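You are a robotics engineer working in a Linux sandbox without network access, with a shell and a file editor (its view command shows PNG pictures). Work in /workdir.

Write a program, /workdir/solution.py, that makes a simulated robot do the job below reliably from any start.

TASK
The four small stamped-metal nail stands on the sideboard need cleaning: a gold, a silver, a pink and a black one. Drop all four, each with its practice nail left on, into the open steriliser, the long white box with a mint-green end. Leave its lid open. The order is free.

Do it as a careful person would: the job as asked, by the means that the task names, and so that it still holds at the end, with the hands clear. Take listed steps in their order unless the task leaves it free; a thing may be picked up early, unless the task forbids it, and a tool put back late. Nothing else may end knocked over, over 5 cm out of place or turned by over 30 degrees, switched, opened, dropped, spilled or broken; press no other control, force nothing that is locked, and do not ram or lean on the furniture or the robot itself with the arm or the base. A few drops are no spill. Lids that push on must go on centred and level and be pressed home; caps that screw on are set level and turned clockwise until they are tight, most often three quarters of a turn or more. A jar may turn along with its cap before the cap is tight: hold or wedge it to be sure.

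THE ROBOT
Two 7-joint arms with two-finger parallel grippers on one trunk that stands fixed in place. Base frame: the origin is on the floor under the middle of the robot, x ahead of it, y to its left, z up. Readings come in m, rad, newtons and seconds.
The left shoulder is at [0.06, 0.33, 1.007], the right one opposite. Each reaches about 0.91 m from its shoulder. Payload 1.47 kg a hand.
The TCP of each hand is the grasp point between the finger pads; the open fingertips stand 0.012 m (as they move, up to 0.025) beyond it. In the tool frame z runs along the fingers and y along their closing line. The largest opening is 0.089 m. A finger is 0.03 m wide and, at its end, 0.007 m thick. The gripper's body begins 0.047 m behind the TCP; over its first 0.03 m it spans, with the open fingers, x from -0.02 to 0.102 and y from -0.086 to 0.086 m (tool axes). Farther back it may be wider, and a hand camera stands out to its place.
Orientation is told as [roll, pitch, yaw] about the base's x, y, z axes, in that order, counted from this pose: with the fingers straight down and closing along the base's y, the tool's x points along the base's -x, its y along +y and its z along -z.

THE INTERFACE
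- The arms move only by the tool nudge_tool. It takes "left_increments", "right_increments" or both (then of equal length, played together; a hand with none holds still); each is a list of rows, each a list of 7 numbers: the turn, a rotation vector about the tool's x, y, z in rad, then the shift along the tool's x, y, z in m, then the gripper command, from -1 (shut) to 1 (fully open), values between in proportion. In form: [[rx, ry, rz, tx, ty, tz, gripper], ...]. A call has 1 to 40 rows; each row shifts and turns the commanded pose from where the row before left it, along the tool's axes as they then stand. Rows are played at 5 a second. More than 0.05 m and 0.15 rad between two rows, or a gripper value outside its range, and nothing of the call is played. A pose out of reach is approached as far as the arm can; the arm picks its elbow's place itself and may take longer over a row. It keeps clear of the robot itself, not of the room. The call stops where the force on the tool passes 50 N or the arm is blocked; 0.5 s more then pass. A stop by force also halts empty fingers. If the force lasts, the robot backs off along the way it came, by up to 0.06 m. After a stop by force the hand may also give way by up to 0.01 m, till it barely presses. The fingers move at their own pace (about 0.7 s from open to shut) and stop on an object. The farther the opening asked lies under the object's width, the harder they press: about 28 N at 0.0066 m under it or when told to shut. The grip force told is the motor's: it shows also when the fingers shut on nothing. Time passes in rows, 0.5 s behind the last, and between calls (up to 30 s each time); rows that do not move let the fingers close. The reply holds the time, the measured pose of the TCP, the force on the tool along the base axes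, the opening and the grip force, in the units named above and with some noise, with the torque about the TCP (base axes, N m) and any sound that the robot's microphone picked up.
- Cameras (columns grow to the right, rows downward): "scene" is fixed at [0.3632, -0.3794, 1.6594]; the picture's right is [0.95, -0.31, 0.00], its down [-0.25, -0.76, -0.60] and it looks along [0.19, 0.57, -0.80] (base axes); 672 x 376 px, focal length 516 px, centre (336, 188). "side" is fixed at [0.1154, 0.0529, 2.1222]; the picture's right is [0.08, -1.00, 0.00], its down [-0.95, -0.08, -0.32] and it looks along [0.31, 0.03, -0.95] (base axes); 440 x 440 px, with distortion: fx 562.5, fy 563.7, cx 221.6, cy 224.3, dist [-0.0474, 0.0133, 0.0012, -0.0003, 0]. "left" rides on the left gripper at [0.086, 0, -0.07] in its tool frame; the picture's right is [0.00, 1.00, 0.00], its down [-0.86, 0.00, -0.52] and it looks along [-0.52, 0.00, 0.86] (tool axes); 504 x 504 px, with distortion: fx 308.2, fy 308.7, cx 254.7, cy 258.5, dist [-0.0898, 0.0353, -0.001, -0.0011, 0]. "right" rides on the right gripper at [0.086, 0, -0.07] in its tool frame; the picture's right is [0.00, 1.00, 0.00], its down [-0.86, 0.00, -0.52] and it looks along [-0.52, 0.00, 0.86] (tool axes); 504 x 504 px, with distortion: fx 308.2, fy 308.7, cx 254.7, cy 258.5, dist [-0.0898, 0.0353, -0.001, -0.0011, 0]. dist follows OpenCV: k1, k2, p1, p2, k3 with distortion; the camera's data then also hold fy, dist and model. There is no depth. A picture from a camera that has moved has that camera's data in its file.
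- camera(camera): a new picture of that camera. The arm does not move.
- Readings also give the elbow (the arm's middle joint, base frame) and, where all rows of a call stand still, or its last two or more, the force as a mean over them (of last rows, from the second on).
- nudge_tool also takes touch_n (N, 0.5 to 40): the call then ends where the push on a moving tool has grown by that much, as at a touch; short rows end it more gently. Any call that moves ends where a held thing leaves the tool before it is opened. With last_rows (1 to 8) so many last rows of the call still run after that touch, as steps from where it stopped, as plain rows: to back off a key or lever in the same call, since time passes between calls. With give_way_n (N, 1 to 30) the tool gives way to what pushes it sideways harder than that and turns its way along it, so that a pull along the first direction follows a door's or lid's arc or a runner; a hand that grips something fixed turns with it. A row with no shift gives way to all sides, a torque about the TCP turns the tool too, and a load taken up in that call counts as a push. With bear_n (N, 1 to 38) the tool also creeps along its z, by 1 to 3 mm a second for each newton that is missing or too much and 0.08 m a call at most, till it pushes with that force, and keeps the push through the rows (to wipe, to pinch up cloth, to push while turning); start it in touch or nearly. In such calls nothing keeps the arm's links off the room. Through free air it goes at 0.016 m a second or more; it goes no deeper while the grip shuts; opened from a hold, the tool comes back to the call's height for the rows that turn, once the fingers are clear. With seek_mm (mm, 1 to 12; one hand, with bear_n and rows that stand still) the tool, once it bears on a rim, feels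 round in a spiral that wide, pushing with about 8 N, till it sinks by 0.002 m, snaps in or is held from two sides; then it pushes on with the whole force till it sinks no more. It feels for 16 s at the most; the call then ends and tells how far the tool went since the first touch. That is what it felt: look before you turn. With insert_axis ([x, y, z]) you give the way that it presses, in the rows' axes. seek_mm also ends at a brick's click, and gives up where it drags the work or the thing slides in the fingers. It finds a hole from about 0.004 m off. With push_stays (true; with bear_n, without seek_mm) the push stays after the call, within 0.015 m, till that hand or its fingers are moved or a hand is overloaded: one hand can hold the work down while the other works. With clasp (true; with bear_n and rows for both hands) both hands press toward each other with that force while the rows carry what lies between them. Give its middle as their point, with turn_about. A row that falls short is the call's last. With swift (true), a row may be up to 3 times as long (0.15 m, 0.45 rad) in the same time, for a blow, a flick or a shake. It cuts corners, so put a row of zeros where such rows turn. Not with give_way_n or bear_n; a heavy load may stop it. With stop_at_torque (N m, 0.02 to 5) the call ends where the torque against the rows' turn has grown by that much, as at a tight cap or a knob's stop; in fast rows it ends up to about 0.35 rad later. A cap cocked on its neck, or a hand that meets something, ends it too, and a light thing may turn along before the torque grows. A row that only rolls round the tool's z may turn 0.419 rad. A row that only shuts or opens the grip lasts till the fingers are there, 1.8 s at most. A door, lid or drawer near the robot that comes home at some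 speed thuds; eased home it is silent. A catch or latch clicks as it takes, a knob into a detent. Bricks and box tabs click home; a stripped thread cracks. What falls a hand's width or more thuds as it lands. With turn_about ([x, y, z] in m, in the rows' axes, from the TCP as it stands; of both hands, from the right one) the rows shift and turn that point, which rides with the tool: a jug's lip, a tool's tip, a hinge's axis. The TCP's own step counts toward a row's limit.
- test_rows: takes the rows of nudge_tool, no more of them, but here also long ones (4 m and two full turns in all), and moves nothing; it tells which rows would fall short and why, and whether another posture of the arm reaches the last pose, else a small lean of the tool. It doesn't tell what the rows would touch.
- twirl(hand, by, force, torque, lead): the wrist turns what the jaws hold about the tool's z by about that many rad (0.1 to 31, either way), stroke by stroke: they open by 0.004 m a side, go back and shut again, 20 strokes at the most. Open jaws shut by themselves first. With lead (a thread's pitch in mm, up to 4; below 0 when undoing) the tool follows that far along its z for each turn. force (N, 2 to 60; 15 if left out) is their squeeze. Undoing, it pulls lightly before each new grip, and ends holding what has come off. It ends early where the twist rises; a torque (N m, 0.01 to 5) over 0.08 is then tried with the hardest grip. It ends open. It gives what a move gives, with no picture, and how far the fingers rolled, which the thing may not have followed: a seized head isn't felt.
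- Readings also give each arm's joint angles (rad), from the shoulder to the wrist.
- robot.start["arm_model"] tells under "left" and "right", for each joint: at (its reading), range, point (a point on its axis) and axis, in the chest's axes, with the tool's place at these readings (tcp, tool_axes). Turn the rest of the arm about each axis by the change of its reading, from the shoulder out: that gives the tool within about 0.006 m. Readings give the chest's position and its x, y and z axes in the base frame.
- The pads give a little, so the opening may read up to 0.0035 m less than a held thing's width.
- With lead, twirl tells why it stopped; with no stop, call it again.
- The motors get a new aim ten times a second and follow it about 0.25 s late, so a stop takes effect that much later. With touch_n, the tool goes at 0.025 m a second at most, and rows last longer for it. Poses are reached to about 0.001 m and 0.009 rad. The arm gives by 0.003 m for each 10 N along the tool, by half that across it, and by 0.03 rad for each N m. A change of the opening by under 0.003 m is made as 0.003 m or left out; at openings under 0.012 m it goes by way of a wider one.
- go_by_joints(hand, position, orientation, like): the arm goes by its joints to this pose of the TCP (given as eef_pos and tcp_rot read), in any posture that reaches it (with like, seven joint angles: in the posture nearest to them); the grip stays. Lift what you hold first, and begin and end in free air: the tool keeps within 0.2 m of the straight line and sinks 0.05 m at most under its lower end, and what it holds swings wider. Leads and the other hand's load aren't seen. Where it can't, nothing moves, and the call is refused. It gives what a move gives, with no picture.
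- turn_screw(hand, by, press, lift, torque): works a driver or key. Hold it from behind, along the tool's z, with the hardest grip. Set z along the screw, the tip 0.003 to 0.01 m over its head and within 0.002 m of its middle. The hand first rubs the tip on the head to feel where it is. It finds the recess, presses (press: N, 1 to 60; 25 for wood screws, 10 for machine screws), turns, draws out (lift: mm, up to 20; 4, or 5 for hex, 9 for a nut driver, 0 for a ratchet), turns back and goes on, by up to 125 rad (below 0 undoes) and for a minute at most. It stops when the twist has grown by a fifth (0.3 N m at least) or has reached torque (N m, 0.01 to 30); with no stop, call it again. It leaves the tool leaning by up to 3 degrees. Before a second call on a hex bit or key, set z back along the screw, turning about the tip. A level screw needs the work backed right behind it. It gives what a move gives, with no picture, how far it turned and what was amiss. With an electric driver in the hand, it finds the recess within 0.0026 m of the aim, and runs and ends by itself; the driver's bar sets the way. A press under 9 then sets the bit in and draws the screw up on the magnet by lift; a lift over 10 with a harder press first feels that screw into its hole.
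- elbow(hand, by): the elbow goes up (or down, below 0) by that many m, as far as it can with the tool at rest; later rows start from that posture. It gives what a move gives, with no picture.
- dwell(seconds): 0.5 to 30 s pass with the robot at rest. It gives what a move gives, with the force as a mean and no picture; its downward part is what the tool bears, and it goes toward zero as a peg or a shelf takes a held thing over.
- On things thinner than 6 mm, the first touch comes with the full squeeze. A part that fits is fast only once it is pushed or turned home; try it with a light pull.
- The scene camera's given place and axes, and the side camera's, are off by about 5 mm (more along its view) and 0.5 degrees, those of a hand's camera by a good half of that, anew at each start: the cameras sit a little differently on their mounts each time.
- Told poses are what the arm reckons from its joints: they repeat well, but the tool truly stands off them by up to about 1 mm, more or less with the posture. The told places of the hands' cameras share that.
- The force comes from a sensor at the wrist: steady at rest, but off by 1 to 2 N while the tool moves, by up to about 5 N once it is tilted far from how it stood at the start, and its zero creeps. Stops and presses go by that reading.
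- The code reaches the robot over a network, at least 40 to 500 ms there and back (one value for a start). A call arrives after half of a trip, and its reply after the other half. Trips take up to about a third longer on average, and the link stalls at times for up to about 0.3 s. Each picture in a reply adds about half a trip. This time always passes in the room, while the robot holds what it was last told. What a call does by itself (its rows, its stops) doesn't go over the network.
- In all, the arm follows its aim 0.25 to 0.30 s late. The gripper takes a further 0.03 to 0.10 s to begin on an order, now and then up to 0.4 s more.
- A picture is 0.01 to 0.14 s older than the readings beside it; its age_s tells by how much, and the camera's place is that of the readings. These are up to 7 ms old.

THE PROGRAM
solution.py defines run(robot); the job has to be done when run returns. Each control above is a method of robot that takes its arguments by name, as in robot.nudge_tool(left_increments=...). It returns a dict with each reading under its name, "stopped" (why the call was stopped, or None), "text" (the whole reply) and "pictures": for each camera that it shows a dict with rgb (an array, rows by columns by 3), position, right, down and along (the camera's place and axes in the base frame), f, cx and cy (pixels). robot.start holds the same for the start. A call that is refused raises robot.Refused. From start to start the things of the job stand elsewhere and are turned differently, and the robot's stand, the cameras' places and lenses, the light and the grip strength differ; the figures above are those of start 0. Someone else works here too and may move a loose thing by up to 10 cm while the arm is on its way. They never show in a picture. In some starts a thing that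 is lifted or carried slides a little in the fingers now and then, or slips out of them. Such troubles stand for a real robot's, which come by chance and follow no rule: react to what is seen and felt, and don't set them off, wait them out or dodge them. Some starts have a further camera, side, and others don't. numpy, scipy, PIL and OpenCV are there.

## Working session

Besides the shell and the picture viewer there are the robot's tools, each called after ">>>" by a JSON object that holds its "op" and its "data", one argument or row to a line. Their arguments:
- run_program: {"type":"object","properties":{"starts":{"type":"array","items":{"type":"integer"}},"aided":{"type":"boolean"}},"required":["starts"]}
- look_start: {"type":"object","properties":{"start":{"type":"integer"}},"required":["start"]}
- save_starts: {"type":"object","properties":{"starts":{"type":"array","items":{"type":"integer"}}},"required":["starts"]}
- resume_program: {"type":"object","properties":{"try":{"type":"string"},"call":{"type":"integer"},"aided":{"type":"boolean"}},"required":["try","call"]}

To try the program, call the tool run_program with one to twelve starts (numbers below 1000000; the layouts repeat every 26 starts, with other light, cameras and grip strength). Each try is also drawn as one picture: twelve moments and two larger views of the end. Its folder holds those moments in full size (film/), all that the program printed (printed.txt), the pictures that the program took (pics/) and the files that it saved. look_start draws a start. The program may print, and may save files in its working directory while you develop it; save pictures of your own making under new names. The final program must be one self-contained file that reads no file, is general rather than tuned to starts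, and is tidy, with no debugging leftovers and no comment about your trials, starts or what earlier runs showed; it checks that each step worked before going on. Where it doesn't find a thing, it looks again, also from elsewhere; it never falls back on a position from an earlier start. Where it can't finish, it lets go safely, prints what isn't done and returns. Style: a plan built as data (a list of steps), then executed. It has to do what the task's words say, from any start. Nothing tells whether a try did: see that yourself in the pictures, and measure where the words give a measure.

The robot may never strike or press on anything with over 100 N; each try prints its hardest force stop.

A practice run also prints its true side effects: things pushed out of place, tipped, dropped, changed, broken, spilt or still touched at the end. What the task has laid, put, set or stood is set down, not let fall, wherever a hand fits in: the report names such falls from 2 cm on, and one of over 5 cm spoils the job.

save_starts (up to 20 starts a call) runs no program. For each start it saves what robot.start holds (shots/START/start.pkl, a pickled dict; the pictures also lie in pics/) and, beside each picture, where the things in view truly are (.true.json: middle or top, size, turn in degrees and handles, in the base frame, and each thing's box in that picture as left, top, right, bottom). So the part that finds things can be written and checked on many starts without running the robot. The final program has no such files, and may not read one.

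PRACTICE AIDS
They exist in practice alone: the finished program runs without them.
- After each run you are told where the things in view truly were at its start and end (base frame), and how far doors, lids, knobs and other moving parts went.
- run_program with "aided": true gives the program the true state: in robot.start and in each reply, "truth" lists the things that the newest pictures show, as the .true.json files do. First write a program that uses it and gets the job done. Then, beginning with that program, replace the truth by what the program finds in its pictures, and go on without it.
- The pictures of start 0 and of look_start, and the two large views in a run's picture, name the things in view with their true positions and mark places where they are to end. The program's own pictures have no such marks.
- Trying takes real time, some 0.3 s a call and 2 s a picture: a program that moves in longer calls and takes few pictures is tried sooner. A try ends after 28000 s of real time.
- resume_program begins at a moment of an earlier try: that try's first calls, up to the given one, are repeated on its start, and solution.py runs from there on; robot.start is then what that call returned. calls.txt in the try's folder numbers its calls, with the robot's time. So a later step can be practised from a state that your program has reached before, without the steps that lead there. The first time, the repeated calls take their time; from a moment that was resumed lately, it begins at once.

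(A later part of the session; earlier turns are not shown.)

```bash
cd /workdir; cat > dev_tab.py <<'E'
import pickle, json, sys, glob, os
import numpy as np
for s in sorted(int(x) for x in os.listdir('shots')):
    d=pickle.load(open(f'shots/{s}/start.pkl','rb'))
    t=json.load(open(f'shots/{s}/pics/000_scene.true.json'))['things']
    print('==',s,list(d['pictures']), 'L',d['left_eef_pos'],d['left_tcp_rot'],'R',d['right_eef_pos'],d['right_tcp_rot'], 'scene', d['pictures']['scene']['position'], 'chest', d['chest position'])
    for x in t:
        if 'stand' in x['name'] or 'steril' in x['name'] or x['name']=='disinfectant spray' or 'ash' in x['name']:
            print('   ',x['name'],x['centre'],x.get('size'),x.get('yaw'),x.get('foot_top_z'))
    print('   others', sorted(set(x['name'] for x in t if 'stand' not in x['name'] and 'steril' not in x['name'])))
E
python3 dev_tab.py
```

```text
== 0 ['scene', 'right', 'left', 'side'] L [0.445, 0.3593, 1.0873] [-0.002, 0.0, 0.002] R [0.3753, -0.1118, 1.0849] [0.0, 0.0, 0.0] scene [ 0.3632 -0.3794  1.6594] chest [-0.0, -0.0002, 1.0071]
    gold nail stand [0.49, -0.03, 0.818] [0.032, 0.032, 0.036] -90.0 [0.8, 0.836]
    tool steriliser [0.677, 0.038, 0.834] [0.275, 0.11, 0.068] -50.0 [0.8, 0.868]
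    silver nail stand [0.49, 0.16, 0.818] [0.032, 0.032, 0.036] -90.0 [0.8, 0.836]
    black nail stand [0.49, 0.25, 0.818] [0.032, 0.032, 0.036] -90.0 [0.8, 0.836]
    pink nail stand [0.48, 0.07, 0.818] [0.032, 0.032, 0.036] 0.0 [0.8, 0.836]
    disinfectant spray [0.55, -0.35, 0.912] [0.099, 0.052, 0.225] -90.0 [0.8, 1.025]
    ash polish bottle [0.7, -0.098, 1.334] [0.03, 0.03, 0.048] -86.0 [1.31, 1.358]
   others ['ash polish bottle', 'coral brush cap', 'coral polish bottle', 'disinfectant spray', 'disinfectant spray trigger', 'plum brush cap', 'plum polish bottle', 'practice nail']
== 1 ['scene', 'right', 'left', 'side'] L [0.362, 0.2887, 1.1189] [0.0, 0.0, 0.0] R [0.4613, -0.0382, 1.1292] [0.0, 0.0, 0.0] scene [ 0.3517 -0.5296  1.4841] chest [-0.0001, 0.0, 1.007]
    gold nail stand [0.39, -0.03, 0.818] [0.032, 0.032, 0.036] -90.0 [0.8, 0.836]
    tool steriliser [0.639, 0.143, 0.834] [0.275, 0.11, 0.068] -85.0 [0.8, 0.868]
    silver nail stand [0.39, 0.16, 0.818] [0.032, 0.032, 0.036] -90.0 [0.8, 0.836]
    black nail stand [0.39, 0.25, 0.818] [0.032, 0.032, 0.036] -90.0 [0.8, 0.836]
    pink nail stand [0.38, 0.07, 0.818] [0.032, 0.032, 0.036] 0.0 [0.8, 0.836]
    ash polish bottle [0.6, -0.098, 1.334] [0.03, 0.03, 0.048] -86.0 [1.31, 1.358]
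    ash brush cap [0.6, -0.098, 1.349] [0.019, 0.018, 0.066] -86.0 [1.316, 1.382]
   others ['ash brush cap', 'ash polish bottle', 'cocoa brush cap', 'cocoa polish bottle', 'lemon brush cap', 'lemon polish bottle', 'practice nail', 'sand brush cap', 'sand polish bottle', 'sky polish bottle']
== 2 ['scene', 'right', 'left', 'side'] L [0.3657, 0.2833, 1.1192] [0.0, 0.002, 0.0] R [0.3844, -0.0728, 1.1822] [0.0, 0.0, 0.0] scene [ 0.3635 -0.7857  1.6801] chest [0.0001, 0.0001, 1.0071]
    gold nail stand [0.49, -0.03, 0.818] [0.032, 0.032, 0.036] -90.0 [0.8, 0.836]
    tool steriliser [0.697, 0.154, 0.834] [0.275, 0.11, 0.068] -96.0 [0.8, 0.868]
    silver nail stand [0.49, 0.16, 0.818] [0.032, 0.032, 0.036] -90.0 [0.8, 0.836]
    black nail stand [0.49, 0.25, 0.818] [0.032, 0.032, 0.036] -90.0 [0.8, 0.836]
    pink nail stand [0.48, 0.07, 0.818] [0.032, 0.032, 0.036] 0.0 [0.8, 0.836]
    ash polish bottle [0.7, -0.098, 1.334] [0.03, 0.03, 0.048] -86.0 [1.31, 1.358]
    ash brush cap [0.7, -0.098, 1.349] [0.019, 0.018, 0.066] -86.0 [1.316, 1.382]
   others ['ash brush cap', 'ash polish bottle', 'cocoa brush cap', 'cocoa polish bottle', 'disinfectant spray trigger', 'lemon polish bottle', 'practice nail', 'sand polish bottle']
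== 3 ['scene', 'right', 'left', 'side'] L [0.4121, 0.2106, 1.1485] [0.0, 0.002, 0.0] R [0.3835, -0.0785, 1.1045] [0.0, 0.0, 0.0] scene [ 0.3557 -0.9578  1.5588] chest [-0.0, 0.0002, 1.007]
    gold nail stand [0.44, -0.08, 0.818] [0.032, 0.032, 0.036] -90.0 [0.8, 0.836]
    tool steriliser [0.652, 0.032, 0.834] [0.275, 0.11, 0.068] -71.0 [0.8, 0.868]
    silver nail stand [0.44, 0.11, 0.818] [0.032, 0.032, 0.036] -90.0 [0.8, 0.836]
    black nail stand [0.44, 0.2, 0.818] [0.032, 0.032, 0.036] -90.0 [0.8, 0.836]
    pink nail stand [0.43, 0.02, 0.818] [0.032, 0.032, 0.036] 0.0 [0.8, 0.836]
    ash polish bottle [0.65, -0.148, 1.334] [0.03, 0.03, 0.048] -86.0 [1.31, 1.358]
   others ['ash polish bottle', 'coral brush cap', 'coral polish bottle', 'disinfectant spray trigger', 'mint polish bottle', 'plum polish bottle', 'practice nail', 'sky polish bottle']
== 4 ['scene', 'right', 'left', 'side'] L [0.3565, 0.3728, 1.1841] [-0.002, 0.002, 0.002] R [0.4614, -0.0325, 1.1024] [0.0, 0.0, 0.0] scene [-0.0159  0.003   1.5108] chest [-0.0, -0.0, 1.007]
    gold nail stand [0.44, 0.02, 0.818] [0.032, 0.032, 0.036] -90.0 [0.8, 0.836]
    tool steriliser [0.623, 0.205, 0.834] [0.275, 0.11, 0.068] -100.0 [0.8, 0.868]
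    silver nail stand [0.44, 0.21, 0.818] [0.032, 0.032, 0.036] -90.0 [0.8, 0.836]
    black nail stand [0.44, 0.3, 0.818] [0.032, 0.032, 0.036] -90.0 [0.8, 0.836]
    pink nail stand [0.43, 0.12, 0.818] [0.032, 0.032, 0.036] 0.0 [0.8, 0.836]
    steriliser start button [0.582, 0.1, 0.868] None None None
    ash brush cap [0.65, -0.048, 1.349] [0.019, 0.018, 0.066] -86.0 [1.316, 1.382]
   others ['ash brush cap', 'cocoa brush cap', 'cocoa polish bottle', 'disinfectant spray trigger', 'lemon polish bottle', 'plum polish bottle', 'practice nail', 'sand brush cap', 'sand polish bottle']
== 5 ['scene', 'right', 'left', 'side'] L [0.3241, 0.2195, 1.178] [0.0, 0.002, 0.0] R [0.376, -0.1098, 1.1274] [0.002, 0.0, 0.002] scene [ 0.345  -0.5401  1.4644] chest [0.0001, -0.0, 1.0072]
    gold nail stand [0.49, -0.03, 0.818] [0.032, 0.032, 0.036] -90.0 [0.8, 0.836]
    tool steriliser [0.717, 0.089, 0.834] [0.275, 0.11, 0.068] -81.0 [0.8, 0.868]
    silver nail stand [0.49, 0.16, 0.818] [0.032, 0.032, 0.036] -90.0 [0.8, 0.836]
    black nail stand [0.49, 0.25, 0.818] [0.032, 0.032, 0.036] -90.0 [0.8, 0.836]
    pink nail stand [0.48, 0.07, 0.818] [0.032, 0.032, 0.036] 0.0 [0.8, 0.836]
    ash polish bottle [0.7, -0.098, 1.334] [0.03, 0.03, 0.048] -86.0 [1.31, 1.358]
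    disinfectant spray [0.55, -0.35, 0.912] [0.099, 0.052, 0.225] -90.0 [0.8, 1.025]
   others ['ash polish bottle', 'cocoa polish bottle', 'disinfectant spray', 'disinfectant spray trigger', 'lemon polish bottle', 'practice nail', 'sand polish bottle', 'sky polish bottle']
== 6 ['scene', 'right', 'left', 'side'] L [0.3701, 0.278, 1.157] [0.0, 0.0, 0.0] R [0.3696, -0.1294, 1.1259] [0.0, 0.0, 0.0] scene [-0.0321  0.0314  1.4959] chest [-0.0001, -0.0001, 1.007]
    gold nail stand [0.39, -0.08, 0.818] [0.032, 0.032, 0.036] -90.0 [0.8, 0.836]
    tool steriliser [0.566, 0.04, 0.834] [0.275, 0.11, 0.068] -114.0 [0.8, 0.868]
    silver nail stand [0.39, 0.11, 0.818] [0.032, 0.032, 0.036] -90.0 [0.8, 0.836]
    black nail stand [0.39, 0.2, 0.818] [0.032, 0.032, 0.036] -90.0 [0.8, 0.836]
    pink nail stand [0.38, 0.02, 0.818] [0.032, 0.032, 0.036] 0.0 [0.8, 0.836]
    steriliser start button [0.501, -0.053, 0.868] None None None
    ash polish bottle [0.6, -0.148, 1.334] [0.03, 0.03, 0.048] -86.0 [1.31, 1.358]
    ash brush cap [0.6, -0.148, 1.349] [0.019, 0.018, 0.066] -86.0 [1.316, 1.382]
   others ['ash brush cap', 'ash polish bottle', 'cocoa polish bottle', 'coral polish bottle', 'disinfectant spray trigger', 'lemon polish bottle', 'plum polish bottle', 'practice nail']
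== 7 ['scene', 'right', 'left', 'side'] L [0.4115, 0.2112, 1.1261] [0.0, 0.0, 0.0] R [0.3833, -0.0812, 1.1434] [0.0, 0.0, 0.0] scene [ 0.22   -0.5051  1.5197] chest [-0.0, -0.0, 1.0071]
    gold nail stand [0.39, -0.08, 0.818] [0.032, 0.032, 0.036] -90.0 [0.8, 0.836]
    tool steriliser [0.616, 0.079, 0.834] [0.275, 0.11, 0.068] -99.0 [0.8, 0.868]
    silver nail stand [0.39, 0.11, 0.818] [0.032, 0.032, 0.036] -90.0 [0.8, 0.836]
    black nail stand [0.39, 0.2, 0.818] [0.032, 0.032, 0.036] -90.0 [0.8, 0.836]
    pink nail stand [0.38, 0.02, 0.818] [0.032, 0.032, 0.036] 0.0 [0.8, 0.836]
    ash polish bottle [0.6, -0.148, 1.334] [0.03, 0.03, 0.048] -86.0 [1.31, 1.358]
    ash brush cap [0.6, -0.148, 1.349] [0.019, 0.018, 0.066] -86.0 [1.316, 1.382]
   others ['ash brush cap', 'ash polish bottle', 'cocoa brush cap', 'cocoa polish bottle', 'lemon polish bottle', 'mint polish bottle', 'practice nail', 'sand polish bottle', 'sky polish bottle']
== 8 ['scene', 'right', 'left', 'side'] L [0.3544, 0.2971, 1.1547] [0.0, 0.0, 0.0] R [0.3852, -0.069, 1.1766] [0.0, 0.0, 0.001] scene [ 0.4503 -0.4279  1.5428] chest [-0.0001, 0.0, 1.007]
    gold nail stand [0.49, 0.02, 0.818] [0.032, 0.032, 0.036] -90.0 [0.8, 0.836]
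    tool steriliser [0.698, 0.192, 0.834] [0.275, 0.11, 0.068] -76.0 [0.8, 0.868]
    silver nail stand [0.49, 0.21, 0.818] [0.032, 0.032, 0.036] -90.0 [0.8, 0.836]
    black nail stand [0.49, 0.3, 0.818] [0.032, 0.032, 0.036] -90.0 [0.8, 0.836]
    pink nail stand [0.48, 0.12, 0.818] [0.032, 0.032, 0.036] 0.0 [0.8, 0.836]
    ash polish bottle [0.7, -0.048, 1.334] [0.03, 0.03, 0.048] -86.0 [1.31, 1.358]
    ash brush cap [0.7, -0.048, 1.349] [0.019, 0.018, 0.066] -86.0 [1.316, 1.382]
   others ['ash brush cap', 'ash polish bottle', 'cocoa polish bottle', 'disinfectant spray trigger', 'lemon polish bottle', 'practice nail', 'sand brush cap', 'sand polish bottle']
== 9 ['scene', 'right', 'left', 'side'] L [0.3324, 0.2071, 1.1492] [0.0, 0.002, 0.0] R [0.3792, -0.0977, 1.1731] [0.001, -0.002, 0.002] scene [-0.0419  0.0322  1.4862] chest [-0.0001, -0.0001, 1.0073]
    gold nail stand [0.44, -0.03, 0.818] [0.032, 0.032, 0.036] -90.0 [0.8, 0.836]
    tool steriliser [0.597, 0.077, 0.834] [0.275, 0.11, 0.068] -103.0 [0.8, 0.868]
    silver nail stand [0.44, 0.16, 0.818] [0.032, 0.032, 0.036] -90.0 [0.8, 0.836]
    black nail stand [0.44, 0.25, 0.818] [0.032, 0.032, 0.036] -90.0 [0.8, 0.836]
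    pink nail stand [0.43, 0.07, 0.818] [0.032, 0.032, 0.036] 0.0 [0.8, 0.836]
    steriliser start button [0.551, -0.026, 0.868] None None None
    disinfectant spray [0.5, -0.35, 0.912] [0.099, 0.052, 0.225] -90.0 [0.8, 1.025]
    steriliser lid [0.674, 0.088, 0.915] None None None
   others ['cocoa brush cap', 'cocoa polish bottle', 'disinfectant spray', 'disinfectant spray trigger', 'lemon polish bottle', 'practice nail']
== 10 ['scene', 'right', 'left', 'side'] L [0.3191, 0.3353, 1.1588] [0.0, 0.0, 0.0] R [0.4626, -0.0126, 1.1112] [0.0, 0.0, 0.0] scene [ 0.2309 -0.4673  1.4445] chest [0.0, -0.0002, 1.0071]
    gold nail stand [0.44, 0.02, 0.818] [0.032, 0.032, 0.036] -90.0 [0.8, 0.836]
    tool steriliser [0.672, 0.169, 0.834] [0.275, 0.11, 0.068] -91.0 [0.8, 0.868]
    silver nail stand [0.44, 0.21, 0.818] [0.032, 0.032, 0.036] -90.0 [0.8, 0.836]
    black nail stand [0.44, 0.3, 0.818] [0.032, 0.032, 0.036] -90.0 [0.8, 0.836]
    pink nail stand [0.43, 0.12, 0.818] [0.032, 0.032, 0.036] 0.0 [0.8, 0.836]
    ash polish bottle [0.65, -0.048, 1.334] [0.03, 0.03, 0.048] -86.0 [1.31, 1.358]
    steriliser start button [0.647, 0.059, 0.868] None None None
    ash brush cap [0.65, -0.048, 1.349] [0.019, 0.018, 0.066] -86.0 [1.316, 1.382]
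   others ['ash brush cap', 'ash polish bottle', 'cocoa brush cap', 'cocoa polish bottle', 'disinfectant spray trigger', 'lemon polish bottle', 'practice nail', 'sand polish bottle', 'sky polish bottle']
== 11 ['scene', 'right', 'left', 'side'] L [0.3219, 0.2236, 1.1613] [0.0, 0.0, 0.0] R [0.3893, -0.0453, 1.0818] [0.0, 0.0, 0.002] scene [ 0.2927 -0.5633  1.4148] chest [0.0001, 0.0002, 1.007]
    gold nail stand [0.39, -0.03, 0.818] [0.032, 0.032, 0.036] -90.0 [0.8, 0.836]
    tool steriliser [0.614, 0.135, 0.834] [0.275, 0.11, 0.068] -81.0 [0.8, 0.868]
    silver nail stand [0.39, 0.16, 0.818] [0.032, 0.032, 0.036] -90.0 [0.8, 0.836]
    black nail stand [0.39, 0.25, 0.818] [0.032, 0.032, 0.036] -90.0 [0.8, 0.836]
    pink nail stand [0.38, 0.07, 0.818] [0.032, 0.032, 0.036] 0.0 [0.8, 0.836]
    steriliser start button [0.609, 0.022, 0.868] None None None
    ash polish bottle [0.6, -0.098, 1.334] [0.03, 0.03, 0.048] -86.0 [1.31, 1.358]
    disinfectant spray [0.45, -0.35, 0.912] [0.099, 0.052, 0.225] -90.0 [0.8, 1.025]
    steriliser lid [0.682, 0.174, 0.915] None None None
    tool steriliser plug [0.738, -0.2, 0.92] [0.036, 0.04, 0.043] -90.0 [0.9, 0.94]
    tool steriliser cord [0.714, -0.124, 0.817] None None None
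   others ['ash polish bottle', 'disinfectant spray', 'practice nail', 'sand polish bottle']
== 12 ['scene', 'right', 'left', 'side'] L [0.4243, 0.2995, 1.1399] [0.0, 0.0, 0.0] R [0.3724, -0.1222, 1.1773] [0.001, 0.0, 0.0] scene [-0.0327 -0.0058  1.4876] chest [0.0, -0.0001, 1.0068]
    gold nail stand [0.44, -0.08, 0.818] [0.032, 0.032, 0.036] -90.0 [0.8, 0.836]
    tool steriliser [0.63, 0.096, 0.834] [0.275, 0.11, 0.068] -110.0 [0.8, 0.868]
    silver nail stand [0.44, 0.11, 0.818] [0.032, 0.032, 0.036] -90.0 [0.8, 0.836]
    black nail stand [0.44, 0.2, 0.818] [0.032, 0.032, 0.036] -90.0 [0.8, 0.836]
    pink nail stand [0.43, 0.02, 0.818] [0.032, 0.032, 0.036] 0.0 [0.8, 0.836]
    steriliser start button [0.571, 0.0, 0.868] None None None
    steriliser lid [0.708, 0.098, 0.915] None None None
    disinfectant spray [0.5, -0.4, 0.912] [0.099, 0.052, 0.225] -90.0 [0.8, 1.025]
   others ['disinfectant spray', 'disinfectant spray trigger', 'practice nail']
== 13 ['scene', 'right', 'left', 'side'] L [0.3642, 0.285, 1.0845] [0.0, 0.001, 0.0] R [0.3835, -0.0779, 1.1079] [-0.001, 0.002, -0.002] scene [ 0.3496 -0.5943  1.3942] chest [0.0001, -0.0001, 1.007]
    gold nail stand [0.44, -0.03, 0.818] [0.032, 0.032, 0.036] -90.0 [0.8, 0.836]
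    tool steriliser [0.664, 0.139, 0.834] [0.275, 0.11, 0.068] -46.0 [0.8, 0.868]
    silver nail stand [0.44, 0.16, 0.818] [0.032, 0.032, 0.036] -90.0 [0.8, 0.836]
    black nail stand [0.44, 0.25, 0.818] [0.032, 0.032, 0.036] -90.0 [0.8, 0.836]
    pink nail stand [0.43, 0.07, 0.818] [0.032, 0.032, 0.036] 0.0 [0.8, 0.836]
    disinfectant spray [0.5, -0.35, 0.912] [0.099, 0.052, 0.225] -90.0 [0.8, 1.025]
    steriliser lid [0.697, 0.21, 0.915] None None None
    steriliser start button [0.726, 0.045, 0.868] None None None
   others ['disinfectant spray', 'disinfectant spray trigger', 'practice nail', 'sand polish bottle']
== 14 ['scene', 'right', 'left', 'side'] L [0.4876, 0.3452, 1.1135] [0.0, 0.002, 0.0] R [0.3854, -0.0696, 1.0832] [0.002, 0.0, 0.0] scene [ 0.5093 -0.4372  1.6031] chest [0.0, -0.0002, 1.007]
    gold nail stand [0.49, -0.08, 0.818] [0.032, 0.032, 0.036] -90.0 [0.8, 0.836]
    tool steriliser [0.696, 0.084, 0.834] [0.275, 0.11, 0.068] -65.0 [0.8, 0.868]
    silver nail stand [0.49, 0.11, 0.818] [0.032, 0.032, 0.036] -90.0 [0.8, 0.836]
    black nail stand [0.49, 0.2, 0.818] [0.032, 0.032, 0.036] -90.0 [0.8, 0.836]
    pink nail stand [0.48, 0.02, 0.818] [0.032, 0.032, 0.036] 0.0 [0.8, 0.836]
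    steriliser lid [0.75, 0.14, 0.915] None None None
   others ['coral brush cap', 'coral polish bottle', 'disinfectant spray trigger', 'mint polish bottle', 'plum brush cap', 'plum polish bottle', 'practice nail']
== 15 ['scene', 'right', 'left', 'side'] L [0.3056, 0.2452, 1.1533] [0.0, 0.0, 0.0] R [0.3179, -0.0399, 1.1413] [0.0, 0.0, 0.002] scene [ 0.3089 -0.5436  1.4073] chest [-0.0001, -0.0001, 1.007]
    gold nail stand [0.39, -0.03, 0.818] [0.032, 0.032, 0.036] -90.0 [0.8, 0.836]
    tool steriliser [0.534, 0.127, 0.834] [0.275, 0.11, 0.068] -78.0 [0.8, 0.868]
    silver nail stand [0.39, 0.16, 0.818] [0.032, 0.032, 0.036] -90.0 [0.8, 0.836]
    black nail stand [0.39, 0.25, 0.818] [0.032, 0.032, 0.036] -90.0 [0.8, 0.836]
    pink nail stand [0.38, 0.07, 0.818] [0.032, 0.032, 0.036] 0.0 [0.8, 0.836]
    ash polish bottle [0.6, -0.098, 1.334] [0.03, 0.03, 0.048] -86.0 [1.31, 1.358]
    steriliser start button [0.535, 0.014, 0.868] None None None
   others ['ash polish bottle', 'cocoa polish bottle', 'coral polish bottle', 'disinfectant spray trigger', 'lemon polish bottle', 'plum polish bottle', 'practice nail']
== 16 ['scene', 'right', 'left', 'side'] L [0.438, 0.3543, 1.1714] [0.0, 0.0, 0.0] R [0.385, -0.0703, 1.1729] [0.0, 0.0, 0.0] scene [ 0.4893 -0.5521  1.4528] chest [-0.0001, -0.0001, 1.007]
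    gold nail stand [0.44, -0.03, 0.818] [0.032, 0.032, 0.036] -90.0 [0.8, 0.836]
    tool steriliser [0.653, 0.129, 0.834] [0.275, 0.11, 0.068] -41.0 [0.8, 0.868]
    silver nail stand [0.44, 0.16, 0.818] [0.032, 0.032, 0.036] -90.0 [0.8, 0.836]
    black nail stand [0.44, 0.25, 0.818] [0.032, 0.032, 0.036] -90.0 [0.8, 0.836]
    pink nail stand [0.43, 0.07, 0.818] [0.032, 0.032, 0.036] 0.0 [0.8, 0.836]
    ash polish bottle [0.65, -0.098, 1.334] [0.03, 0.03, 0.048] -86.0 [1.31, 1.358]
    steriliser lid [0.68, 0.202, 0.915] None None None
   others ['ash polish bottle', 'cocoa polish bottle', 'disinfectant spray trigger', 'practice nail', 'sand brush cap', 'sand polish bottle', 'sky polish bottle']
== 17 ['scene', 'right', 'left', 'side'] L [0.3882, 0.2535, 1.164] [0.0, -0.003, 0.002] R [0.3708, -0.1264, 1.0855] [0.003, -0.002, 0.0] scene [ 0.5191 -0.5203  1.5243] chest [-0.0, 0.0002, 1.007]
    gold nail stand [0.44, -0.08, 0.818] [0.032, 0.032, 0.036] -90.0 [0.8, 0.836]
    tool steriliser [0.634, 0.056, 0.834] [0.275, 0.11, 0.068] -81.0 [0.8, 0.868]
    silver nail stand [0.44, 0.11, 0.818] [0.032, 0.032, 0.036] -90.0 [0.8, 0.836]
    black nail stand [0.44, 0.2, 0.818] [0.032, 0.032, 0.036] -90.0 [0.8, 0.836]
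    pink nail stand [0.43, 0.02, 0.818] [0.032, 0.032, 0.036] 0.0 [0.8, 0.836]
    steriliser start button [0.63, -0.057, 0.868] None None None
   others ['coral brush cap', 'coral polish bottle', 'disinfectant spray trigger', 'mint polish bottle', 'plum brush cap', 'plum polish bottle', 'practice nail']
== 18 ['scene', 'right', 'left', 'side'] L [0.4675, 0.3682, 1.1156] [0.0, 0.0, -0.002] R [0.3791, -0.099, 1.0977] [0.0, -0.002, 0.002] scene [ 0.4613 -0.6039  1.4058] chest [0.0001, -0.0, 1.0071]
    gold nail stand [0.44, -0.03, 0.818] [0.032, 0.032, 0.036] -90.0 [0.8, 0.836]
    tool steriliser [0.649, 0.002, 0.834] [0.275, 0.11, 0.068] 7.0 [0.8, 0.868]
    silver nail stand [0.44, 0.16, 0.818] [0.032, 0.032, 0.036] -90.0 [0.8, 0.836]
    black nail stand [0.44, 0.25, 0.818] [0.032, 0.032, 0.036] -90.0 [0.8, 0.836]
    pink nail stand [0.43, 0.07, 0.818] [0.032, 0.032, 0.036] 0.0 [0.8, 0.836]
    steriliser lid [0.612, 0.071, 0.915] None None None
    disinfectant spray [0.5, -0.35, 0.912] [0.099, 0.052, 0.225] -90.0 [0.8, 1.025]
    tool steriliser plug [0.788, -0.2, 0.92] [0.036, 0.04, 0.043] -90.0 [0.9, 0.94]
   others ['disinfectant spray', 'disinfectant spray trigger', 'practice nail', 'sand polish bottle']
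== 19 ['scene', 'right', 'left', 'side'] L [0.3565, 0.3517, 1.1392] [0.0, 0.0, 0.0] R [0.3902, -0.0337, 1.0885] [0.0, 0.0, -0.002] scene [-0.0255  0.0182  1.4985] chest [0.0001, 0.0, 1.007]
    gold nail stand [0.44, 0.02, 0.818] [0.032, 0.032, 0.036] -90.0 [0.8, 0.836]
    tool steriliser [0.61, 0.154, 0.834] [0.275, 0.11, 0.068] -129.0 [0.8, 0.868]
    silver nail stand [0.44, 0.21, 0.818] [0.032, 0.032, 0.036] -90.0 [0.8, 0.836]
    black nail stand [0.44, 0.3, 0.818] [0.032, 0.032, 0.036] -90.0 [0.8, 0.836]
    pink nail stand [0.43, 0.12, 0.818] [0.032, 0.032, 0.036] 0.0 [0.8, 0.836]
    steriliser start button [0.524, 0.082, 0.868] None None None
    ash polish bottle [0.65, -0.048, 1.334] [0.03, 0.03, 0.048] -86.0 [1.31, 1.358]
    disinfectant spray [0.5, -0.3, 0.912] [0.099, 0.052, 0.225] -90.0 [0.8, 1.025]
   others ['ash polish bottle', 'coral polish bottle', 'disinfectant spray', 'disinfectant spray trigger', 'plum polish bottle', 'practice nail', 'sand polish bottle']
```

```bash
cd /workdir; mkdir -p view; cat > dev_mont.py <<'E'
import pickle, sys, numpy as np, cv2
def mont(ims, cols):
    h=max(i.shape[0] for i in ims); w=max(i.shape[1] for i in ims)
    rows=(len(ims)+cols-1)//cols
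    o=np.zeros((rows*h,cols*w,3),np.uint8)
    for k,i in enumerate(ims):
        o[(k//cols)*h:(k//cols)*h+i.shape[0],(k%cols)*w:(k%cols)*w+i.shape[1]]=i
    return o
if __name__=='__main__':
    cam=sys.argv[1]; ims=[]
    for s in sys.argv[3:]:
        d=pickle.load(open(f'shots/{s}/start.pkl','rb'))
        if cam not in d['pictures']: continue
        im=d['pictures'][cam]['rgb'][:,:,::-1].copy()
        cv2.putText(im,s,(5,25),0,0.9,(0,255,255),2); ims.append(im)
    cv2.imwrite(sys.argv[2],mont(ims,3 if cam=='scene' else 4))
E
python3 dev_mont.py scene view/scene_a.png 0 1 2 3 4 5 6 7 8 9 10 11; python3 dev_mont.py right view/right_a.png 0 1 2 3 4 5 6 7 8 9 10 11;  python3 dev_mont.py left view/left_a.png 0 1 2 3 4 5 6 7 8 9 10 11
```

```text
(no output)
```

View /workdir/view/scene_a.png

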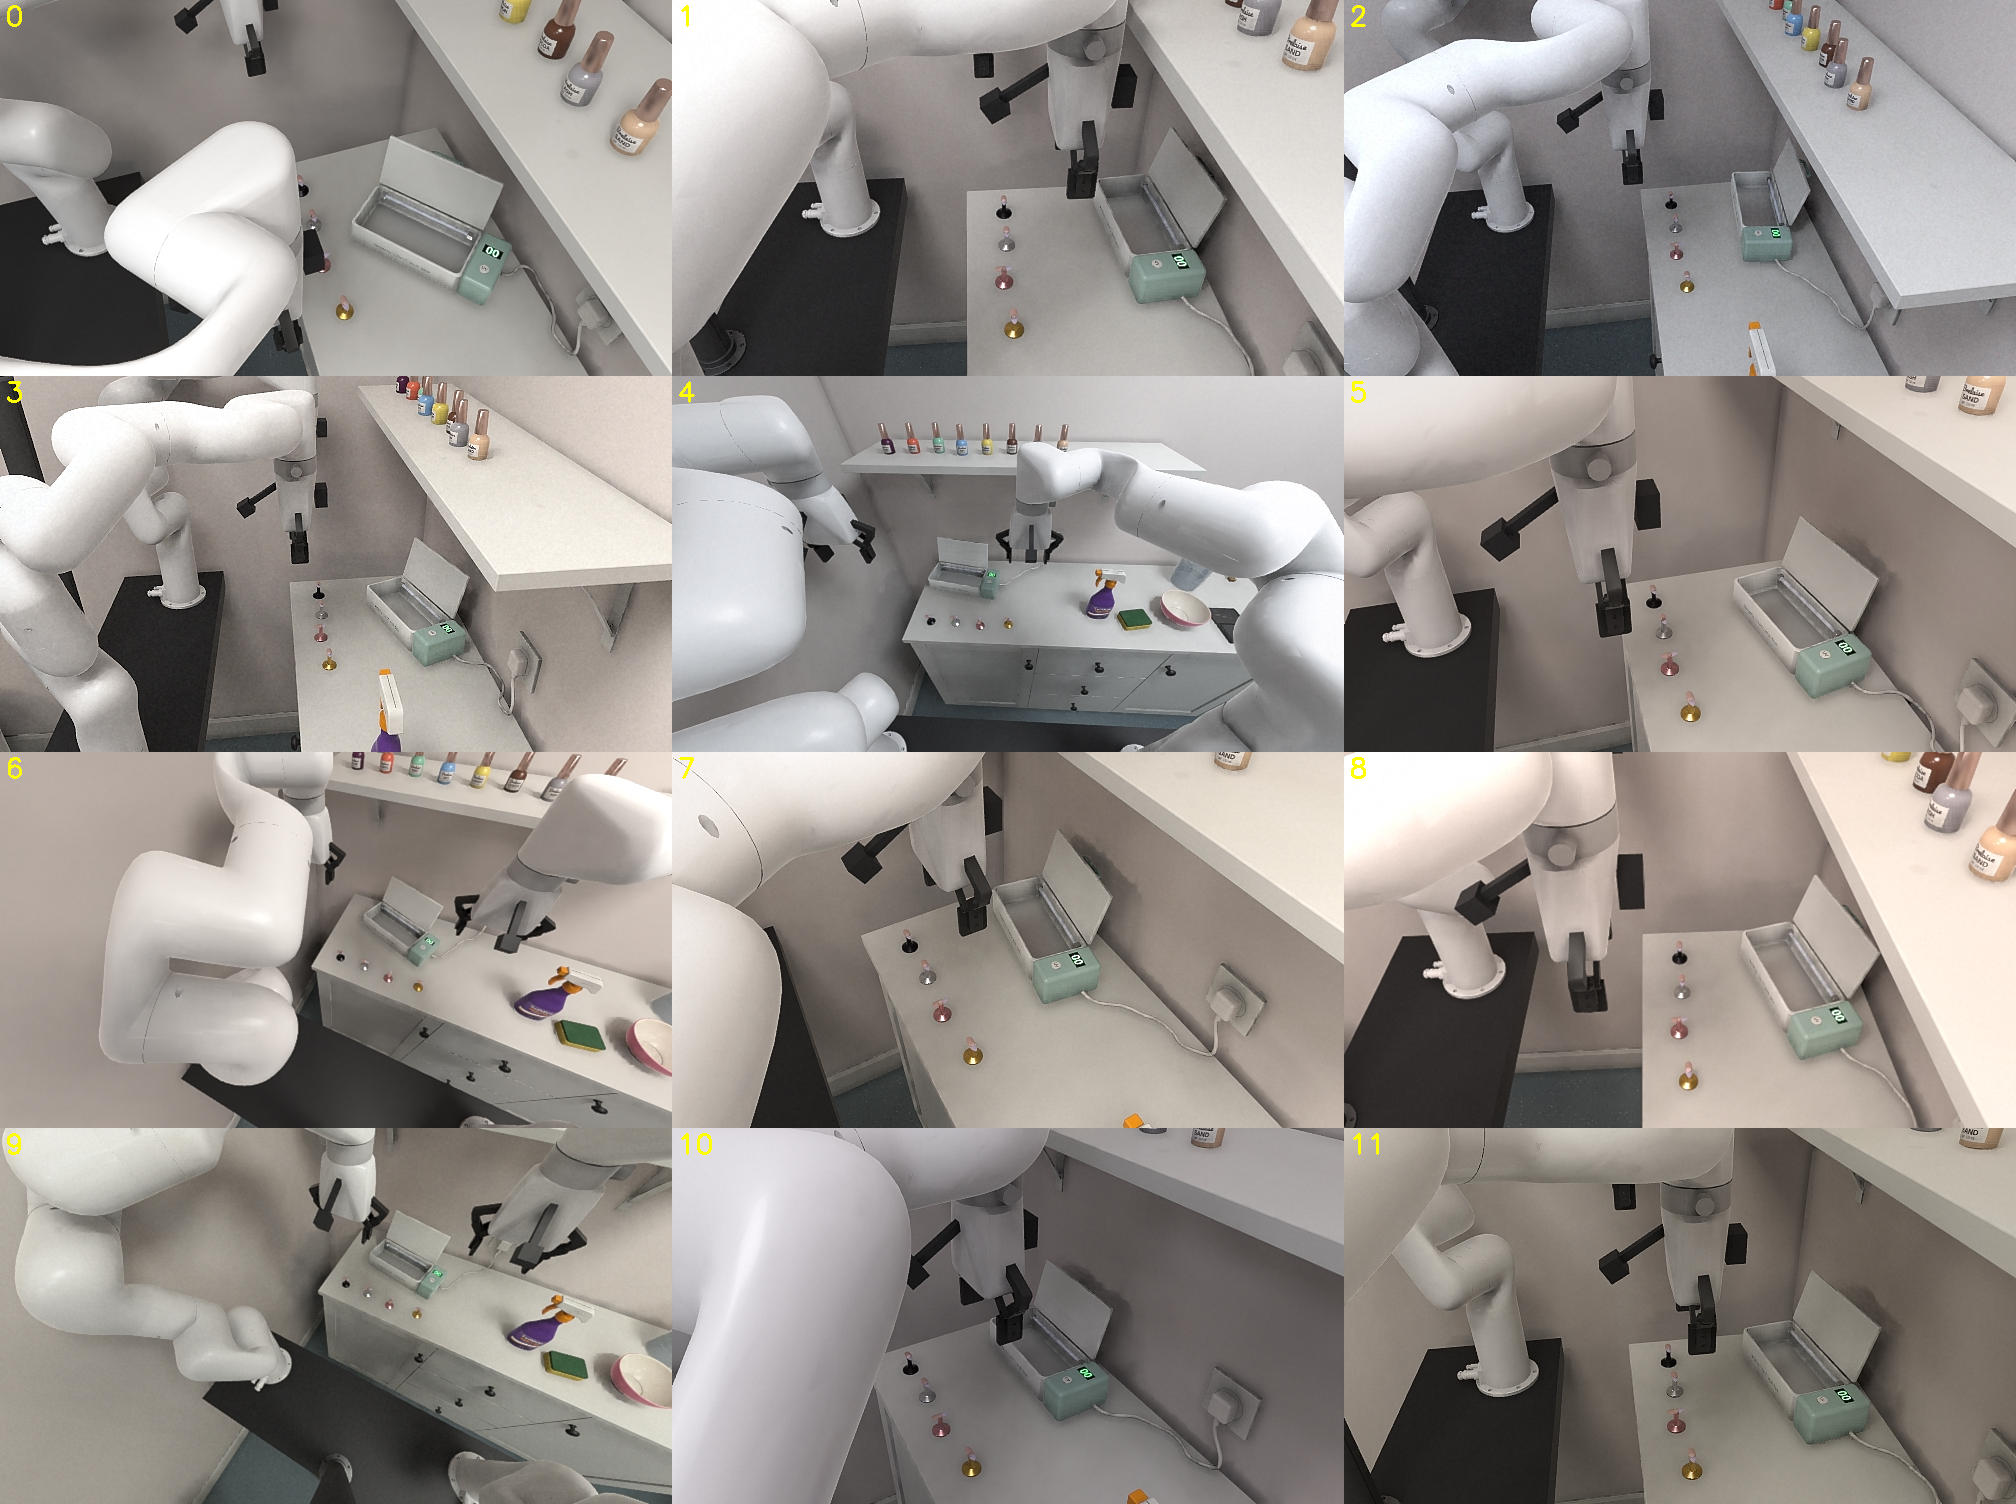

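View /workdir/view/right_a.png

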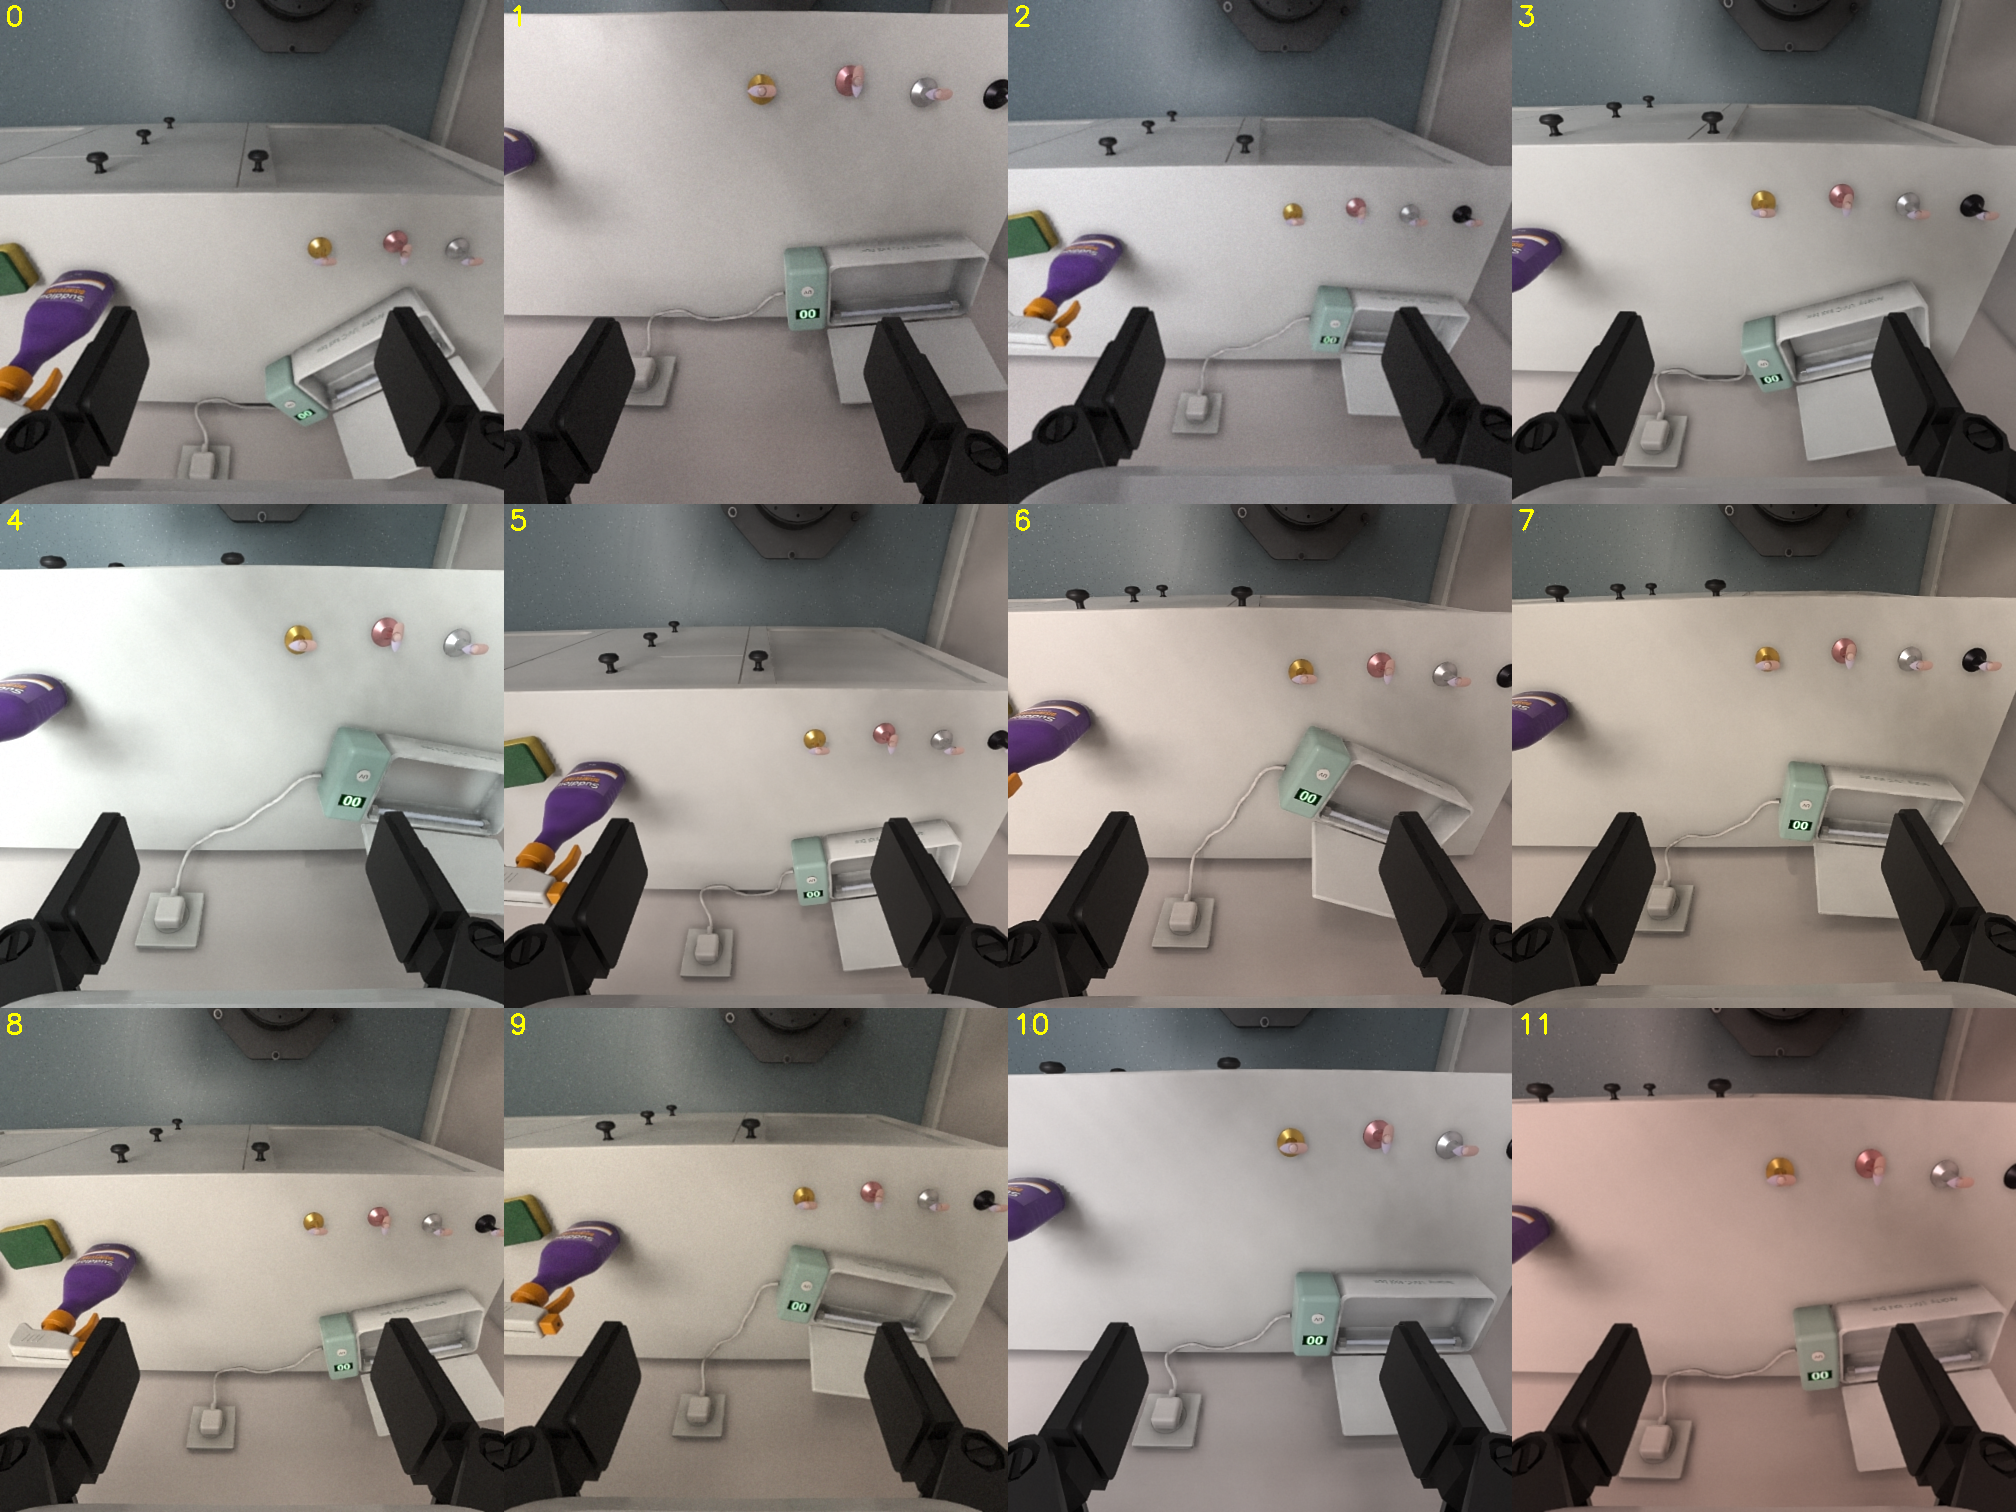

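```bash
cd /workdir; cat > dev_lib.py <<'E'
import numpy as np, cv2, pickle
from scipy.spatial.transform import Rotation as Rot
R0=np.diag([-1.,1,-1])
def rmat(rpy): return Rot.from_euler('xyz',rpy).as_matrix()@R0
class Arm:
    def __init__(s,robot,hand):
        s.r=robot; s.h=hand; s.last=robot.start; s.grip=1.0; s.n=0
    def pose(s): return np.array(s.last[s.h+'_eef_pos']), rmat(s.last[s.h+'_tcp_rot'])
    def rows(s,p,R,grip,step=0.04,turn=0.14):
        p0,Ra=s.pose(); p=np.array(p,float)
        rv=Rot.from_matrix(Ra.T@R).as_rotvec()
        n=max(1,int(np.ceil(max(np.linalg.norm(p-p0)/step,np.linalg.norm(rv)/turn))))
        out=[]
        for i in range(n):
            Ri=Ra@Rot.from_rotvec(rv*i/n).as_matrix()
            out.append([*(rv/n),*(Ri.T@(p-p0)/n),grip])
        return [[float(x) for x in r] for r in out]
    def go(s,p,rpy,grip=None,step=0.04,hold=0,**kw):
        if grip is not None: s.grip=grip
        rows=s.rows(p,rmat(rpy),s.grip,step)+[[0,0,0,0,0,0,s.grip]]*hold
        s.last=s.r.nudge_tool(**{s.h+'_increments':rows},**kw)
        L=s.last
        print('go',np.round(p,4),np.round(rpy,3),'->',L[s.h+'_eef_pos'],L[s.h+'_tcp_rot'],'F',L[s.h+'_ft_force'],'gap',L[s.h+'_finger_gap'],L[s.h+'_finger_force'],'stop',L['stopped'],'t',L['clock'],list(L['pictures']))
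        return L
    def snap(s,name,cam=None):
        cam=cam or s.h
        r=s.r.camera(camera=cam)
        pickle.dump(r,open(f'{name}.pkl','wb'))
        cv2.imwrite(f'{name}.png',r['pictures'][cam]['rgb'][:,:,::-1])
        return r
E
cat > dev_p1.py <<'E'
def run(robot):
    T={t['name']:t for t in robot.start['truth']} if isinstance(robot.start['truth'],list) else None
    print(type(robot.start['truth']))
    a=Arm(robot,'right')
    g=np.array(T['gold nail stand']['centre']); b=np.array(T['tool steriliser']['centre']); yaw=np.radians(T['tool steriliser']['yaw']+90)
    L=a.go([g[0],g[1],0.95],[0,0,0]); print(L['text'])
    a.snap('p_a')
    a.go([g[0],g[1],0.87],[0,0,0]); a.snap('p_b')
    a.go([g[0],g[1],0.83],[0,0,0]); a.snap('p_c'); a.snap('p_c_scene','scene')
    a.go([g[0],g[1],0.88],[0,0,0])
    a.go([g[0]-0.0,g[1],0.88],[0,-0.6,0]); a.snap('p_d')
    a.go([g[0]-0.01,g[1],0.835],[0,-0.8,0]); a.snap('p_e')
    a.go([g[0],g[1],0.96],[0,0,0])
    u=np.array([np.cos(yaw),np.sin(yaw),0]); v=np.array([-np.sin(yaw),np.cos(yaw),0])
    c=b+v*0.03; c[2]=0.96
    a.go(c-u*0.06,[0,0,yaw]); a.snap('p_f')
    a.go(c,[0,0,yaw]); a.snap('p_g')
    c[2]=0.90
    a.go(c-u*0.01,[0,0,yaw]); a.snap('p_h'); a.snap('p_h_scene','scene'); a.snap('p_h_side','side')
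    c[2]=0.96
    a.go(c-u*0.06,[0,0,yaw])
E
cat dev_lib.py dev_p1.py > solution.py
```

```text
(no output)
```

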